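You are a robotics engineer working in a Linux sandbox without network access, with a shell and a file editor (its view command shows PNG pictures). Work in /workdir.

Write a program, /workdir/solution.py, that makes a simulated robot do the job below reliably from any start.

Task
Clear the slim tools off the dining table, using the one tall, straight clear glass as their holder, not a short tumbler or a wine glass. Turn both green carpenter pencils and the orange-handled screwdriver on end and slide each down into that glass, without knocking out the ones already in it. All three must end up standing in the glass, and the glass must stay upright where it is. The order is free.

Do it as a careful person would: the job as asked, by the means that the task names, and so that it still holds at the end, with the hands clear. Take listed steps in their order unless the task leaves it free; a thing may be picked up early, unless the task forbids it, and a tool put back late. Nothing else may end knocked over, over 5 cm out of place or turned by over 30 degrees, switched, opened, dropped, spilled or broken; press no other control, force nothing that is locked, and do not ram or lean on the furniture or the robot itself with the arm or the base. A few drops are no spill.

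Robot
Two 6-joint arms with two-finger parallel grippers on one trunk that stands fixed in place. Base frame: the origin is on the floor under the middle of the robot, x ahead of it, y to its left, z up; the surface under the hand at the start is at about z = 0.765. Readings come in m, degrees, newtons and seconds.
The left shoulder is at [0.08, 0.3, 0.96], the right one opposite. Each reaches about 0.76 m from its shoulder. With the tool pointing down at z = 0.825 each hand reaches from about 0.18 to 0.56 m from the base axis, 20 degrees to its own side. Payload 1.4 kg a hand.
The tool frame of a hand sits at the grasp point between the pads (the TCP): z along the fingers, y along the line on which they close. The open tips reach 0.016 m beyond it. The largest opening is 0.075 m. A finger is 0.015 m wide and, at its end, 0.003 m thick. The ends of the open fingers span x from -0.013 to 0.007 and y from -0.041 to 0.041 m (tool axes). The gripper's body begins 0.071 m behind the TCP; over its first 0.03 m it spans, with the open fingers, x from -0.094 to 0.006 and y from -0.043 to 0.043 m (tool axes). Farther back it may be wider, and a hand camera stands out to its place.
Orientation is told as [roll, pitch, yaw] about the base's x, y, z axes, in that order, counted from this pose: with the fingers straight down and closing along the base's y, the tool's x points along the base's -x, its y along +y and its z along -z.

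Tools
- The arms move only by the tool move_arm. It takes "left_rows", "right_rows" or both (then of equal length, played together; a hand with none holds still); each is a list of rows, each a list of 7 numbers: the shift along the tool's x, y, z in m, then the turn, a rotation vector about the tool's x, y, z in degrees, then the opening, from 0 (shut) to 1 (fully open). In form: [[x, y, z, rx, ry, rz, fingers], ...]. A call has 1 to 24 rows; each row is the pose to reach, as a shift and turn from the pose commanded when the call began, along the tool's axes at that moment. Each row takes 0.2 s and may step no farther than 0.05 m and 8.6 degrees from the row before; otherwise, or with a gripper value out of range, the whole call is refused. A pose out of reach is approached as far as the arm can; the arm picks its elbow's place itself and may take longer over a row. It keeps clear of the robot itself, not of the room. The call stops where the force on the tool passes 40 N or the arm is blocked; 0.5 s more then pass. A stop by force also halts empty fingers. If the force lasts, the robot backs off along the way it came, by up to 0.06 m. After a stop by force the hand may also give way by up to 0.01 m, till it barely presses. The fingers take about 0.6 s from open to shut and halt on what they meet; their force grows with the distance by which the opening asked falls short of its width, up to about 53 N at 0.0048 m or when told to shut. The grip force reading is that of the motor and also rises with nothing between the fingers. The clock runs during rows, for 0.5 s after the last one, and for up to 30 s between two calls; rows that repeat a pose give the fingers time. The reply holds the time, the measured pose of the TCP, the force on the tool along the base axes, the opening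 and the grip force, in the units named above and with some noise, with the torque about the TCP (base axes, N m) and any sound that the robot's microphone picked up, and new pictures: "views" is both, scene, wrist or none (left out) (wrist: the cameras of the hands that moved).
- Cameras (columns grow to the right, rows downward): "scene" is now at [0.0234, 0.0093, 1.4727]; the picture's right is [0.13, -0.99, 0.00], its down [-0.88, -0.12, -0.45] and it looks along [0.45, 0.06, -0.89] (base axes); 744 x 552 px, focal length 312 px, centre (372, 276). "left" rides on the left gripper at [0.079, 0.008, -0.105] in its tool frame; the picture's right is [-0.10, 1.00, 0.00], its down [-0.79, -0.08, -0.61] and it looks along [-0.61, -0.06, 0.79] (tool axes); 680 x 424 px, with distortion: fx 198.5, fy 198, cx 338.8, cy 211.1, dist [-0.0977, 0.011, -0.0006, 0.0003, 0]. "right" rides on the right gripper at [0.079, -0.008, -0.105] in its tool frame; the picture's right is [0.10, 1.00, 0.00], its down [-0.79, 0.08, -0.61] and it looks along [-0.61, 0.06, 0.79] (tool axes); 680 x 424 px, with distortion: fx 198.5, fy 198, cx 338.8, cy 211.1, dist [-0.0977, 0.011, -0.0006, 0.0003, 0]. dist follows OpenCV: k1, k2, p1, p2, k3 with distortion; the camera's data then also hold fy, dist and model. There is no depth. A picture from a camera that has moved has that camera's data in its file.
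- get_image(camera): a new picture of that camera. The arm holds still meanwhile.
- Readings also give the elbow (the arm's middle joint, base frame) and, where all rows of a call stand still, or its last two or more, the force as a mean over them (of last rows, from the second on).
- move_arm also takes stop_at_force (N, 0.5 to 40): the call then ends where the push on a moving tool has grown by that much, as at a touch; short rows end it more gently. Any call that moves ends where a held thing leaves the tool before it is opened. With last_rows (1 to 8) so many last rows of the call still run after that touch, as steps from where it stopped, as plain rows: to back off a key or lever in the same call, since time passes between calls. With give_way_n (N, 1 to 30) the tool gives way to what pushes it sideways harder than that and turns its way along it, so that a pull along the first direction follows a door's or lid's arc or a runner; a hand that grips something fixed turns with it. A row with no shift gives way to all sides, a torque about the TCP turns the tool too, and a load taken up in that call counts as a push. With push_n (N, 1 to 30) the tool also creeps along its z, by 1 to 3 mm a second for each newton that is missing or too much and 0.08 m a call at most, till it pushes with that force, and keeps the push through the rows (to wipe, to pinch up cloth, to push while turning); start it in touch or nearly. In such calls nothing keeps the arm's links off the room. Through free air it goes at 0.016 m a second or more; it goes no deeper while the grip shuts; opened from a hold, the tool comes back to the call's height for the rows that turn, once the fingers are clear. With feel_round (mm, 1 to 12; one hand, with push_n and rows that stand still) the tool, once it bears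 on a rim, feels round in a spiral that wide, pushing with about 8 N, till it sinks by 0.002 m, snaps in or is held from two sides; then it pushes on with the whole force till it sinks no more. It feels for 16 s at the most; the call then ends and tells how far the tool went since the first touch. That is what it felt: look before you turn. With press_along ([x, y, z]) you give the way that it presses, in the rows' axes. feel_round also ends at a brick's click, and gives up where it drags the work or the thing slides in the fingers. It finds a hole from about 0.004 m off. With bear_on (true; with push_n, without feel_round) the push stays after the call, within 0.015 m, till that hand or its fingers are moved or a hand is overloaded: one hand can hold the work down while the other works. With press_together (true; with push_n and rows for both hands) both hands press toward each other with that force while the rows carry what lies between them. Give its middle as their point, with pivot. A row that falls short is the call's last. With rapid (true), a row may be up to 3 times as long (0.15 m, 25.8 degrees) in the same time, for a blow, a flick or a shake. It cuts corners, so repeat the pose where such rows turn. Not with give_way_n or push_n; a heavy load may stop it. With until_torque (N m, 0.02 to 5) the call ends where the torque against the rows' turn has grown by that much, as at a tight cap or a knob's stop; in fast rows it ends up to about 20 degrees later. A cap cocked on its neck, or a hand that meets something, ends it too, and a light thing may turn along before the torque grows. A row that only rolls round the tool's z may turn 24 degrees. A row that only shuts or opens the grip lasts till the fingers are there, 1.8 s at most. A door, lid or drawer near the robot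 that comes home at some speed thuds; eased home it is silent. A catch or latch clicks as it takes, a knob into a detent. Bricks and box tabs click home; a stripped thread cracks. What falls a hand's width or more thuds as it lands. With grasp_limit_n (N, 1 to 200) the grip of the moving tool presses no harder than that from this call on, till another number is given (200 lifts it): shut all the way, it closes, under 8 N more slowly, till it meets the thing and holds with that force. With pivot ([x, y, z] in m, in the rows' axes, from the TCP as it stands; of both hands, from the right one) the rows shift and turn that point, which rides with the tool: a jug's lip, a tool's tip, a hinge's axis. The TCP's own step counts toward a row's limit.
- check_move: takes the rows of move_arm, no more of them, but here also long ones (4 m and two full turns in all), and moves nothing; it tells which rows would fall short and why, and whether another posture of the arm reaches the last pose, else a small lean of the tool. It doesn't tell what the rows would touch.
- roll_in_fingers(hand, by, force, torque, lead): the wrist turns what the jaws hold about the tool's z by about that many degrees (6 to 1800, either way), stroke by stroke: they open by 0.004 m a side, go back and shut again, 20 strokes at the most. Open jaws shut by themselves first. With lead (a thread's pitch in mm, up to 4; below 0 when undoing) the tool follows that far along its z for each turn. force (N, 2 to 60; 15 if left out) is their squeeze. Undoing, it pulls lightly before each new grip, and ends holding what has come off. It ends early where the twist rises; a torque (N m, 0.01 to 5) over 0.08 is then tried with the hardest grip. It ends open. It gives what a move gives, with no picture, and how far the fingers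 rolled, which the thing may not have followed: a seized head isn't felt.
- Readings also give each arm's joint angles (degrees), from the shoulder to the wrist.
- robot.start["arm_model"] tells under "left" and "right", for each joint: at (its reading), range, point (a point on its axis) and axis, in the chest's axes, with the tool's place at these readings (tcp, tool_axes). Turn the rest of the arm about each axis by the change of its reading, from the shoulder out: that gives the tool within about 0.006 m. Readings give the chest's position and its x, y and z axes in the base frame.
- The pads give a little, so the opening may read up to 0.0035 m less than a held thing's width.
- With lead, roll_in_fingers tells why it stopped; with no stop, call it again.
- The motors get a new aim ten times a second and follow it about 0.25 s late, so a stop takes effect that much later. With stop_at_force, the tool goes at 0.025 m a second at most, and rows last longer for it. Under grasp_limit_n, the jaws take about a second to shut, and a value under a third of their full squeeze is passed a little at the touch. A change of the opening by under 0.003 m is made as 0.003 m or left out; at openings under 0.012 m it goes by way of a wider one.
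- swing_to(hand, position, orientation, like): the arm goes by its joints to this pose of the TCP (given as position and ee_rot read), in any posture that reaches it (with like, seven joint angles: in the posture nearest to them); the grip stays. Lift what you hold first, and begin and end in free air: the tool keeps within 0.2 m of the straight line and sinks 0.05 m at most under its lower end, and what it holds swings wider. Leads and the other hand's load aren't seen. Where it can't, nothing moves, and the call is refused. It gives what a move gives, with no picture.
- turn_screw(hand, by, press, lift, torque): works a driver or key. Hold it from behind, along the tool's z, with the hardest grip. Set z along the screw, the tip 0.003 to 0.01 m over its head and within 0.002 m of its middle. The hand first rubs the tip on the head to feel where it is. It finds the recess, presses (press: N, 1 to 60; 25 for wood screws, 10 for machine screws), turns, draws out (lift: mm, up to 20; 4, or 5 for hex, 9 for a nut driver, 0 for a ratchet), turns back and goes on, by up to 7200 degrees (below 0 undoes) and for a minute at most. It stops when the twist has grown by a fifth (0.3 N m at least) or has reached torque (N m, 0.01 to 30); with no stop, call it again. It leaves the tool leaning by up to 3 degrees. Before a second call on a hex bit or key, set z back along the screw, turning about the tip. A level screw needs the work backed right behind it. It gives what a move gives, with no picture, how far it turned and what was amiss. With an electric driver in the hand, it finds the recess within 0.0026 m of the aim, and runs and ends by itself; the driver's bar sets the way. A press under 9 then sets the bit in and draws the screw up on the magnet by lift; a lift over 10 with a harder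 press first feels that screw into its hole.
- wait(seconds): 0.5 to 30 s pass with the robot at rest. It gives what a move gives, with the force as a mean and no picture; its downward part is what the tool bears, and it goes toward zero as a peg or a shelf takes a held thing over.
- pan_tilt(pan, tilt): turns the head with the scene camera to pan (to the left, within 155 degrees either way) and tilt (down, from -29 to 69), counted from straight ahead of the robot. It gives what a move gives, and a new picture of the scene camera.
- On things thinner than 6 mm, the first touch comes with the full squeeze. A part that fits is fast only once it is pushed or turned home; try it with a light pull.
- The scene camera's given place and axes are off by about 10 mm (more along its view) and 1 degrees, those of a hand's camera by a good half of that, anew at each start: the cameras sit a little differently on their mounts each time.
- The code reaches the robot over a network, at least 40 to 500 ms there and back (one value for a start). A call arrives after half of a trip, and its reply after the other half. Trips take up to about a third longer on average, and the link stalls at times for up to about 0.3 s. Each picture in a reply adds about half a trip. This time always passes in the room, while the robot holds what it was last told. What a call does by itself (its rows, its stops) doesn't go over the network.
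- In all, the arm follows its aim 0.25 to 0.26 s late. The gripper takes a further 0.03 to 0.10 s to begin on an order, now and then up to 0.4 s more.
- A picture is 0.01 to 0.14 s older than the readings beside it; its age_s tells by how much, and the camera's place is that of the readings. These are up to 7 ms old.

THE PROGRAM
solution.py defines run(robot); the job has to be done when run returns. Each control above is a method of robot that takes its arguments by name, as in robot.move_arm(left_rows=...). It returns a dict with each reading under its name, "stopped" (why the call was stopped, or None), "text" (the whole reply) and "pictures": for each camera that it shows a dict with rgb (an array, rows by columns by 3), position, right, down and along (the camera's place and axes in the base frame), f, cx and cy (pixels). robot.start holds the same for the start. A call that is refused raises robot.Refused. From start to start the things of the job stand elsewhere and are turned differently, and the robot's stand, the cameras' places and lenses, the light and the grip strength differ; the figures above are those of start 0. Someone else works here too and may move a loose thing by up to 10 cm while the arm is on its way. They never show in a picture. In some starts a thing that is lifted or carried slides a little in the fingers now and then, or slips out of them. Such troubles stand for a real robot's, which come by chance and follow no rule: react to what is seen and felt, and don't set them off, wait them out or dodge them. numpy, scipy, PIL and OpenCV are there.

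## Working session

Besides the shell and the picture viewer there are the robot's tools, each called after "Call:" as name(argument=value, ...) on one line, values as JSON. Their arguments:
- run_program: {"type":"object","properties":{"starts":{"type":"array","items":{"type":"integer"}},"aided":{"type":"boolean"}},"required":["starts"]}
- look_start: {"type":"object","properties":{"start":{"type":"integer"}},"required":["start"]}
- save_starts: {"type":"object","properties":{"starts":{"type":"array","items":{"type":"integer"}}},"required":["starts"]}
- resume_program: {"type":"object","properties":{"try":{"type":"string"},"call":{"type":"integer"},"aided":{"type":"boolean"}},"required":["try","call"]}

Start 0 reads:
time: 0.0
left_position: [0.3942, 0.2993, 0.891]
left_ee_rot: [0.4, 0.8, 0.0]
left_force: [-0.3, 0.2, -0.4]
left_moment: [0.01, 0.01, 0.0]
left_width: 0.075
left_finger_force: 0.1
left_joint angles: [0.2, 26.5, 0.0, 92.2, 62.0, 90.4, 0.3]
left_elbow: [0.198, 0.2991, 1.1959]
right_position: [0.3994, -0.2997, 0.886]
right_ee_rot: [-0.3, -0.7, 0.6]
right_force: [0.0, 0.1, 0.2]
right_moment: [-0.02, 0.0, 0.04]
right_width: 0.075
right_finger_force: 0.1
right_joint angles: [0.2, 26.6, 0.0, 93.1, 59.6, 90.3, -0.3]
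right_elbow: [0.1979, -0.2993, 1.196]
chest position: [0.0001, 0.0, 0.9601]
chest axes: [[1.0, 0.0, 0.0], [0.0, 1.0, 0.0], [0.0, 0.0, 1.0]]
head pan, tilt: [7.7, 63.0]
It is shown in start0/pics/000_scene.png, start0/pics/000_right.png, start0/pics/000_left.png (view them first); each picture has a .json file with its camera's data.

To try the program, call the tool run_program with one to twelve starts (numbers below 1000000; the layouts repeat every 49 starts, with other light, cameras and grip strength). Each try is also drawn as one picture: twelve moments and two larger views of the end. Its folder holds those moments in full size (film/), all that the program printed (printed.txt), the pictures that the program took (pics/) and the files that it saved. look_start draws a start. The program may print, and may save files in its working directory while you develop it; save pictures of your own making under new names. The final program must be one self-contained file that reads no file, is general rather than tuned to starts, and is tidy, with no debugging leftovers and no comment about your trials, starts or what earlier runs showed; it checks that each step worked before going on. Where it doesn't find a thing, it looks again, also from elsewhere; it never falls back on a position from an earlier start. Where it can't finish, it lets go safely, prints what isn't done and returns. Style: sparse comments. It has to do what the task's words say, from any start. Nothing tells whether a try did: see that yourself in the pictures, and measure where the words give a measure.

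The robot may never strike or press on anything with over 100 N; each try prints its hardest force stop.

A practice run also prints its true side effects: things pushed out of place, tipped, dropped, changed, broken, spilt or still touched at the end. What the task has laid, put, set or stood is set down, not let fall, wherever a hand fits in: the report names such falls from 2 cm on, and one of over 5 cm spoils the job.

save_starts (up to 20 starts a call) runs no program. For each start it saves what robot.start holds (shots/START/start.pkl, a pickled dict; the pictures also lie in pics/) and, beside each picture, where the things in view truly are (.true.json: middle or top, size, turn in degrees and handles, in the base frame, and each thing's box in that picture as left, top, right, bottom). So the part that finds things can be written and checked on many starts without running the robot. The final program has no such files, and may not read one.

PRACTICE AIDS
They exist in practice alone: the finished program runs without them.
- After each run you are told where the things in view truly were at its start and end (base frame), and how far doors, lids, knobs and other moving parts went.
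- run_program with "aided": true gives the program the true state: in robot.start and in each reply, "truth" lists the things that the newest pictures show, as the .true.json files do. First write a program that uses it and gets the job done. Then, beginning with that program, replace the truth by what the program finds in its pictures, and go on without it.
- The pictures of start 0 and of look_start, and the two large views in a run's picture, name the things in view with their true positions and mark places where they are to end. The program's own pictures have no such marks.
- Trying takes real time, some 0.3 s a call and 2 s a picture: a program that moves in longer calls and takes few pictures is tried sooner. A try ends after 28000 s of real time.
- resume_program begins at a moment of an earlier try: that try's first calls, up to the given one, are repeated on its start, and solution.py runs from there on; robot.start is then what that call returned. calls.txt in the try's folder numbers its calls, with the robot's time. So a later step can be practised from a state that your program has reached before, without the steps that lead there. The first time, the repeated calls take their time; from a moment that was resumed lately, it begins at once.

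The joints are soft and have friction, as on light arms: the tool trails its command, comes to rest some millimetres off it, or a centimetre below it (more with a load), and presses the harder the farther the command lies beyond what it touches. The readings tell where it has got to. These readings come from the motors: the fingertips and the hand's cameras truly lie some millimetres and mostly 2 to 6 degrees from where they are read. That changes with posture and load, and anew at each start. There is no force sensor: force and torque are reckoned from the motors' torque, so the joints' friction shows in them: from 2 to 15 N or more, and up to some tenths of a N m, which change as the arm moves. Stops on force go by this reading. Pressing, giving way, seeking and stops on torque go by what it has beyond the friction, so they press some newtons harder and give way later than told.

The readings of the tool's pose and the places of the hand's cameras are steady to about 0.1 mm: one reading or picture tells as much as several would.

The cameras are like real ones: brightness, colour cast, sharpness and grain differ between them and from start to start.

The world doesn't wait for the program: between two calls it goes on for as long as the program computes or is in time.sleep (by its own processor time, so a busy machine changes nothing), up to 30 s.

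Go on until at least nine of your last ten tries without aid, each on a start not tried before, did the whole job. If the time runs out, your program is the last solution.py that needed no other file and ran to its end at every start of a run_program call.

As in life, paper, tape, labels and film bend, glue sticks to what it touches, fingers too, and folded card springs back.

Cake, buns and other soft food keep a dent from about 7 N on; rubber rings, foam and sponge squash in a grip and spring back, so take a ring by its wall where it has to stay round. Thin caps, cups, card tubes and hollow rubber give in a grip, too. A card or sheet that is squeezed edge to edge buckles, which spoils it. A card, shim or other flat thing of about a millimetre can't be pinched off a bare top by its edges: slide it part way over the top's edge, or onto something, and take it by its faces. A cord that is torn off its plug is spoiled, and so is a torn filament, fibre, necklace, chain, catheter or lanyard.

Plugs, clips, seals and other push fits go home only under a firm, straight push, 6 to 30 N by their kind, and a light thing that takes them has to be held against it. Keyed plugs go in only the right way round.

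```bash
cd /workdir; ls -laR . | head -50; for f in start0/pics/*.json; do echo $f; cat $f; echo; done; nproc; free -g; python3 -c "import cv2, scipy, numpy; print(cv2.__version__, scipy.__version__, numpy.__version__)"; pip list 2>/dev/null
```

```text
.:
total 16
drwxr-xr-x  4 agent agent 4096 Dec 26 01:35 .
drwxr-xr-x 22 root  root  4096 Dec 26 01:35 ..
drwxr-xr-x  2 agent agent 4096 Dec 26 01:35 pics
drwxr-xr-x  3 agent agent 4096 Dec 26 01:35 start0

./pics:
total 8
drwxr-xr-x 2 agent agent 4096 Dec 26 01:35 .
drwxr-xr-x 4 agent agent 4096 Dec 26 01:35 ..

./start0:
total 12
drwxr-xr-x 3 agent agent 4096 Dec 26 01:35 .
drwxr-xr-x 4 agent agent 4096 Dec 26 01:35 ..
drwxr-xr-x 2 agent agent 4096 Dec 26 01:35 pics

./start0/pics:
total 1360
drwxr-xr-x 2 agent agent   4096 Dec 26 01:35 .
drwxr-xr-x 3 agent agent   4096 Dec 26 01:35 ..
-rw-r--r-- 1 agent agent    276 Jan  1  1970 000_left.json
-rw-r--r-- 1 agent agent 372680 Jan  1  1970 000_left.png
-rw-r--r-- 1 agent agent    278 Jan  1  1970 000_right.json
-rw-r--r-- 1 agent agent 340626 Jan  1  1970 000_right.png
-rw-r--r-- 1 agent agent    194 Jan  1  1970 000_scene.json
-rw-r--r-- 1 agent agent 653385 Jan  1  1970 000_scene.png
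start0/pics/000_left.json
{"position": [0.3153, 0.3071, 0.997], "right": [0.0977, 0.9952, 0.0051], "down": [0.7956, -0.0812, 0.6004], "along": [0.5979, -0.0546, -0.7997], "f": 198.5, "cx": 338.8, "cy": 211.1, "fy": 198.0, "dist": [-0.0977, 0.011, -0.0006, 0.0003, 0], "model": "radial", "age_s": 0.125}
start0/pics/000_right.json
{"position": [0.3199, -0.3077, 0.9897], "right": [-0.1071, 0.9942, -0.0061], "down": [0.7791, 0.0878, 0.6206], "along": [0.6176, 0.0617, -0.7841], "f": 198.5, "cx": 338.8, "cy": 211.1, "fy": 198.0, "dist": [-0.0977, 0.011, -0.0006, 0.0003, 0], "model": "radial", "age_s": 0.125}
start0/pics/000_scene.json
{"position": [0.0234, 0.0093, 1.4727], "right": [0.1335, -0.9911, 0.0], "down": [-0.883, -0.1189, -0.4541], "along": [0.45, 0.0606, -0.891], "f": 311.5, "cx": 372.0, "cy": 276.0, "age_s": 0.123}
2
               total        used        free      shared  buff/cache   available
Mem:               3           0           3           0           0           3
Swap:              0           0           0
4.12.0 1.16.1 2.3.5
```

View /workdir/start0/pics/000_scene.png

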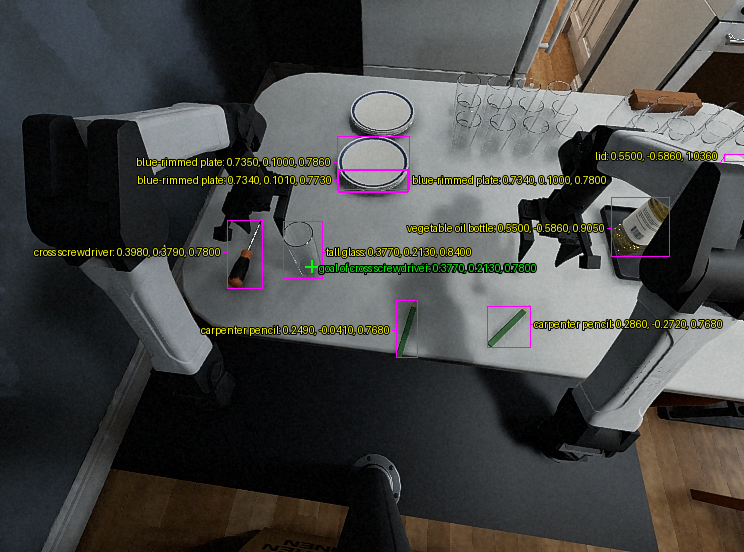

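View /workdir/start0/pics/000_right.png

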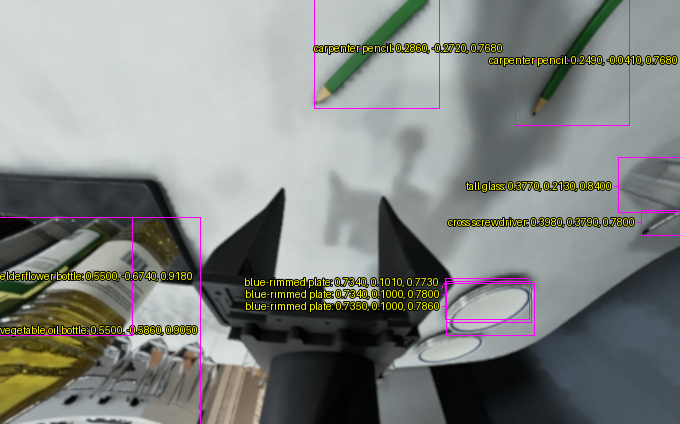

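View /workdir/start0/pics/000_left.png

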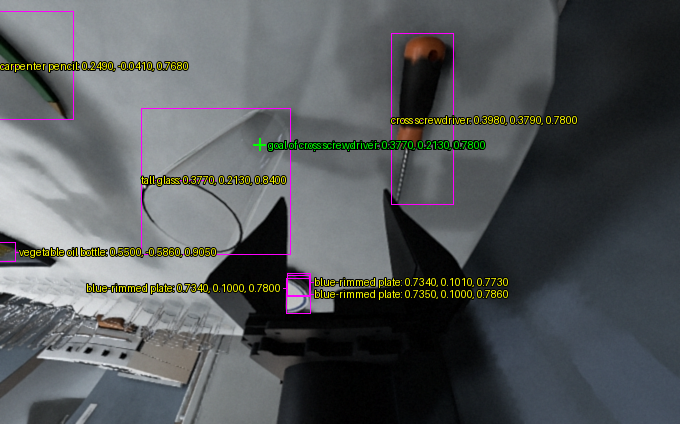

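Call:
save_starts(starts=[0,1,2,3,4,5,6,7,8,9,10,11,12,13,14,15,16,17,18,19])

```text
shots/0: start.pkl, pics/000_scene.true.json, pics/000_right.true.json, pics/000_left.true.json
shots/1: start.pkl, pics/000_scene.true.json, pics/000_right.true.json, pics/000_left.true.json
shots/2: start.pkl, pics/000_scene.true.json, pics/000_right.true.json, pics/000_left.true.json
shots/3: start.pkl, pics/000_scene.true.json, pics/000_right.true.json, pics/000_left.true.json
shots/4: start.pkl, pics/000_scene.true.json, pics/000_right.true.json, pics/000_left.true.json
shots/5: start.pkl, pics/000_scene.true.json, pics/000_right.true.json, pics/000_left.true.json
shots/6: start.pkl, pics/000_scene.true.json, pics/000_right.true.json, pics/000_left.true.json
shots/7: start.pkl, pics/000_scene.true.json, pics/000_right.true.json, pics/000_left.true.json
shots/8: start.pkl, pics/000_scene.true.json, pics/000_right.true.json, pics/000_left.true.json
shots/9: start.pkl, pics/000_scene.true.json, pics/000_right.true.json, pics/000_left.true.json
shots/10: start.pkl, pics/000_scene.true.json, pics/000_right.true.json, pics/000_left.true.json
shots/11: start.pkl, pics/000_scene.true.json, pics/000_right.true.json, pics/000_left.true.json
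shots/12: start.pkl, pics/000_scene.true.json, pics/000_right.true.json, pics/000_left.true.json
shots/13: start.pkl, pics/000_scene.true.json, pics/000_right.true.json, pics/000_left.true.json
shots/14: start.pkl, pics/000_scene.true.json, pics/000_right.true.json, pics/000_left.true.json
shots/15: start.pkl, pics/000_scene.true.json, pics/000_right.true.json, pics/000_left.true.json
shots/16: start.pkl, pics/000_scene.true.json, pics/000_right.true.json, pics/000_left.true.json
shots/17: start.pkl, pics/000_scene.true.json, pics/000_right.true.json, pics/000_left.true.json
shots/18: start.pkl, pics/000_scene.true.json, pics/000_right.true.json, pics/000_left.true.json
shots/19: start.pkl, pics/000_scene.true.json, pics/000_right.true.json, pics/000_left.true.json
```

```bash
cd /workdir; ls -R shots/0; cat shots/0/pics/000_scene.true.json; echo; python3 -c "
import pickle, pprint, numpy as np
s=pickle.load(open('shots/0/start.pkl','rb'))
for k,v in s.items():
    if k=='pictures':
        for c,p in v.items(): print(c,{a:(b.shape if a=='rgb' else b) for a,b in p.items()})
    else: print(k); pprint.pprint(v, width=200)
"
```

```text
shots/0:
pics
start.pkl

shots/0/pics:
000_left.json
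000_left.png
000_left.true.json
000_right.json
000_right.png
000_right.true.json
000_scene.json
000_scene.png
000_scene.true.json
{"time_s": 0.0, "things": [{"name": "carpenter pencil", "centre": [0.249, -0.041, 0.768], "size": [0.142, 0.013, 0.007], "yaw": -12.0, "tilt": 0, "foot_top_z": [0.765, 0.772], "box": [396, 300, 417, 357]}, {"name": "tall glass", "centre": [0.377, 0.213, 0.84], "size": [0.064, 0.064, 0.15], "yaw": 84.0, "tilt": 0, "foot_top_z": [0.765, 0.915], "box": [283, 221, 322, 278]}, {"name": "carpenter pencil", "centre": [0.286, -0.272, 0.768], "size": [0.142, 0.013, 0.007], "yaw": -42.0, "tilt": 0, "foot_top_z": [0.765, 0.772], "box": [487, 306, 530, 347]}, {"name": "cross screwdriver", "centre": [0.398, 0.379, 0.78], "size": [0.204, 0.034, 0.031], "yaw": -1.0, "tilt": 0, "foot_top_z": [0.765, 0.796], "handles": [[0.342, 0.38, 0.78]], "box": [227, 220, 262, 288]}, {"name": "vegetable oil bottle", "centre": [0.55, -0.586, 0.905], "size": [0.08, 0.08, 0.273], "yaw": 101.0, "tilt": 0, "foot_top_z": [0.769, 1.042], "box": [611, 197, 669, 256]}, {"name": "lid", "centre": [0.55, -0.586, 1.036], "size": [0.037, 0.037, 0.018], "yaw": 101.0, "tilt": 0, "foot_top_z": [1.027, 1.045], "box": [724, 154, 744, 161]}, {"name": "elderflower bottle", "centre": [0.55, -0.674, 0.918], "size": [0.072, 0.072, 0.298], "yaw": 109.0, "tilt": 0, "foot_top_z": [0.769, 1.067]}, {"name": "blue-rimmed plate", "centre": [0.735, 0.1, 0.786], "size": [0.21, 0.21, 0.017], "yaw": 89.0, "tilt": 0, "foot_top_z": [0.777, 0.795], "box": [337, 136, 409, 189]}, {"name": "blue-rimmed plate", "centre": [0.734, 0.1, 0.78], "size": [0.21, 0.21, 0.017], "yaw": 91.0, "tilt": 0, "foot_top_z": [0.771, 0.788], "box": [338, 169, 408, 191]}, {"name": "blue-rimmed plate", "centre": [0.734, 0.101, 0.773],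 "size": [0.21, 0.21, 0.017], "yaw": 91.0, "tilt": 0, "foot_top_z": [0.765, 0.782], "box": [338, 170, 407, 192]}]}
stopped
None
text
('time: 0.0\n'
 'left_position: [0.3942, 0.2993, 0.891]\n'
 'left_ee_rot: [0.4, 0.8, 0.0]\n'
 'left_force: [-0.3, 0.2, -0.4]\n'
 'left_moment: [0.01, 0.01, 0.0]\n'
 'left_width: 0.075\n'
 'left_finger_force: 0.1\n'
 'left_joint angles: [0.2, 26.5, 0.0, 92.2, 62.0, 90.4, 0.3]\n'
 'left_elbow: [0.198, 0.2991, 1.1959]\n'
 'right_position: [0.3994, -0.2997, 0.886]\n'
 'right_ee_rot: [-0.3, -0.7, 0.6]\n'
 'right_force: [0.0, 0.1, 0.2]\n'
 'right_moment: [-0.02, 0.0, 0.04]\n'
 'right_width: 0.075\n'
 'right_finger_force: 0.1\n'
 'right_joint angles: [0.2, 26.6, 0.0, 93.1, 59.6, 90.3, -0.3]\n'
 'right_elbow: [0.1979, -0.2993, 1.196]\n'
 'chest position: [0.0001, 0.0, 0.9601]\n'
 'chest axes: [[1.0, 0.0, 0.0], [0.0, 1.0, 0.0], [0.0, 0.0, 1.0]]\n'
 'head pan, tilt: [7.7, 63.0]')
time
0.0
left_position
[0.3942, 0.2993, 0.891]
left_ee_rot
[0.4, 0.8, 0.0]
left_force
[-0.3, 0.2, -0.4]
left_moment
[0.01, 0.01, 0.0]
left_width
0.075
left_finger_force
0.1
left_joint angles
[0.2, 26.5, 0.0, 92.2, 62.0, 90.4, 0.3]
left_elbow
[0.198, 0.2991, 1.1959]
right_position
[0.3994, -0.2997, 0.886]
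right_ee_rot
[-0.3, -0.7, 0.6]
right_force
[0.0, 0.1, 0.2]
right_moment
[-0.02, 0.0, 0.04]
right_width
0.075
right_finger_force
0.1
right_joint angles
[0.2, 26.6, 0.0, 93.1, 59.6, 90.3, -0.3]
right_elbow
[0.1979, -0.2993, 1.196]
chest position
[0.0001, 0.0, 0.9601]
chest axes
[[1.0, 0.0, 0.0], [0.0, 1.0, 0.0], [0.0, 0.0, 1.0]]
head pan, tilt
[7.7, 63.0]
scene {'position': array([0.0234, 0.0093, 1.4727]), 'right': array([ 0.1335, -0.9911,  0.    ]), 'down': array([-0.883 , -0.1189, -0.4541]), 'along': array([ 0.45  ,  0.0606, -0.891 ]), 'f': 311.5, 'cx': 372.0, 'cy': 276.0, 'age_s': 0.123, 'rgb': (552, 744, 3)}
right {'position': array([ 0.3199, -0.3077,  0.9897]), 'right': array([-0.1071,  0.9942, -0.0061]), 'down': array([0.7791, 0.0878, 0.6206]), 'along': array([ 0.6176,  0.0617, -0.7841]), 'f': 198.5, 'cx': 338.8, 'cy': 211.1, 'fy': 198.0, 'dist': array([-0.0977,  0.011 , -0.0006,  0.0003,  0.    ]), 'model': 'radial', 'age_s': 0.125, 'rgb': (424, 680, 3)}
left {'position': array([0.3153, 0.3071, 0.997 ]), 'right': array([0.0977, 0.9952, 0.0051]), 'down': array([ 0.7956, -0.0812,  0.6004]), 'along': array([ 0.5979, -0.0546, -0.7997]), 'f': 198.5, 'cx': 338.8, 'cy': 211.1, 'fy': 198.0, 'dist': array([-0.0977,  0.011 , -0.0006,  0.0003,  0.    ]), 'model': 'radial', 'age_s': 0.125, 'rgb': (424, 680, 3)}
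arm_model
{'left': {'at': [0.24, 26.53, 0.0, 92.25, 62.04, 90.36, 0.28],
          'axis': [[0.0, 0.0, -1.0], [0.0042, 1.0, 0.0], [0.0, 0.0, 0.0], [0.0042, 1.0, 0.0], [0.0042, 1.0, 0.0], [0.9999, -0.0042, -0.0142], [0.0142, -0.0063, 0.9999]],
          'point': [[0.06, 0.3, -0.0409], [0.08, 0.2999, 0.0], [0.08, 0.2999, 0.0], [0.1979, 0.2994, 0.2362], [0.4415, 0.2984, 0.1708], [0.48, 0.2982, 0.0963], [0.44, 0.2986, 0.0616]],
          'range': [[-148.0, 173.0], [-88.0, 118.0], [0.0, 0.0], [2.0, 175.0], [-88.0, 88.0], [2.0, 178.0], [-118.0, 118.0]],
          'slides': [False, False, False, False, False, False, False],
          'tcp': [0.3941, 0.2994, -0.0688],
          'tool_axes': [[-0.9999, -0.0006, 0.0142], [-0.0005, 1.0, 0.0063], [-0.0142, 0.0063, -0.9999]]},
 'right': {'at': [0.25, 26.61, 0.0, 93.13, 59.61, 90.3, -0.33],
           'axis': [[0.0, 0.0, 1.0], [-0.0043, 1.0, 0.0], [0.0, 0.0, 0.0], [-0.0043, 1.0, 0.0], [-0.0043, 1.0, 0.0], [-0.9999, -0.0043, -0.0114], [0.0115, -0.0052, -0.9999]],
           'point': [[0.06, -0.3, -0.0409], [0.08, -0.2999, 0.0], [0.08, -0.2999, 0.0], [0.1983, -0.2994, 0.236], [0.4408, -0.2983, 0.1666], [0.4811, -0.2982, 0.0931], [0.442, -0.2985, 0.0573]],
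           'range': [[-148.0, 173.0], [-88.0, 118.0], [0.0, 0.0], [2.0, 175.0], [-88.0, 88.0], [2.0, 178.0], [-118.0, 118.0]],
           'slides': [False, False, False, False, False, False, False],
           'tcp': [0.3995, -0.2997, -0.0742],
           'tool_axes': [[-0.9999, -0.0102, -0.0114], [-0.0101, 0.9999, -0.0053], [0.0115, -0.0052, -0.9999]]}}
```

Call:
save_starts(starts=[20,21,22,23,24,25,26,27,28,29,30,31,32,33,34,35,36,37,38,39])

```text
shots/20: start.pkl, pics/000_scene.true.json, pics/000_right.true.json, pics/000_left.true.json
shots/21: start.pkl, pics/000_scene.true.json, pics/000_right.true.json, pics/000_left.true.json
shots/22: start.pkl, pics/000_scene.true.json, pics/000_right.true.json, pics/000_left.true.json
shots/23: start.pkl, pics/000_scene.true.json, pics/000_right.true.json, pics/000_left.true.json
shots/24: start.pkl, pics/000_scene.true.json, pics/000_right.true.json, pics/000_left.true.json
shots/25: start.pkl, pics/000_scene.true.json, pics/000_right.true.json, pics/000_left.true.json
shots/26: start.pkl, pics/000_scene.true.json, pics/000_right.true.json, pics/000_left.true.json
shots/27: start.pkl, pics/000_scene.true.json, pics/000_right.true.json, pics/000_left.true.json
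shots/28: start.pkl, pics/000_scene.true.json, pics/000_right.true.json, pics/000_left.true.json
shots/29: start.pkl, pics/000_scene.true.json, pics/000_right.true.json, pics/000_left.true.json
shots/30: start.pkl, pics/000_scene.true.json, pics/000_right.true.json, pics/000_left.true.json
shots/31: start.pkl, pics/000_scene.true.json, pics/000_right.true.json, pics/000_left.true.json
shots/32: start.pkl, pics/000_scene.true.json, pics/000_right.true.json, pics/000_left.true.json
shots/33: start.pkl, pics/000_scene.true.json, pics/000_right.true.json, pics/000_left.true.json
shots/34: start.pkl, pics/000_scene.true.json, pics/000_right.true.json, pics/000_left.true.json
shots/35: start.pkl, pics/000_scene.true.json, pics/000_right.true.json, pics/000_left.true.json
shots/36: start.pkl, pics/000_scene.true.json, pics/000_right.true.json, pics/000_left.true.json
shots/37: start.pkl, pics/000_scene.true.json, pics/000_right.true.json, pics/000_left.true.json
shots/38: start.pkl, pics/000_scene.true.json, pics/000_right.true.json, pics/000_left.true.json
shots/39: start.pkl, pics/000_scene.true.json, pics/000_right.true.json, pics/000_left.true.json
```

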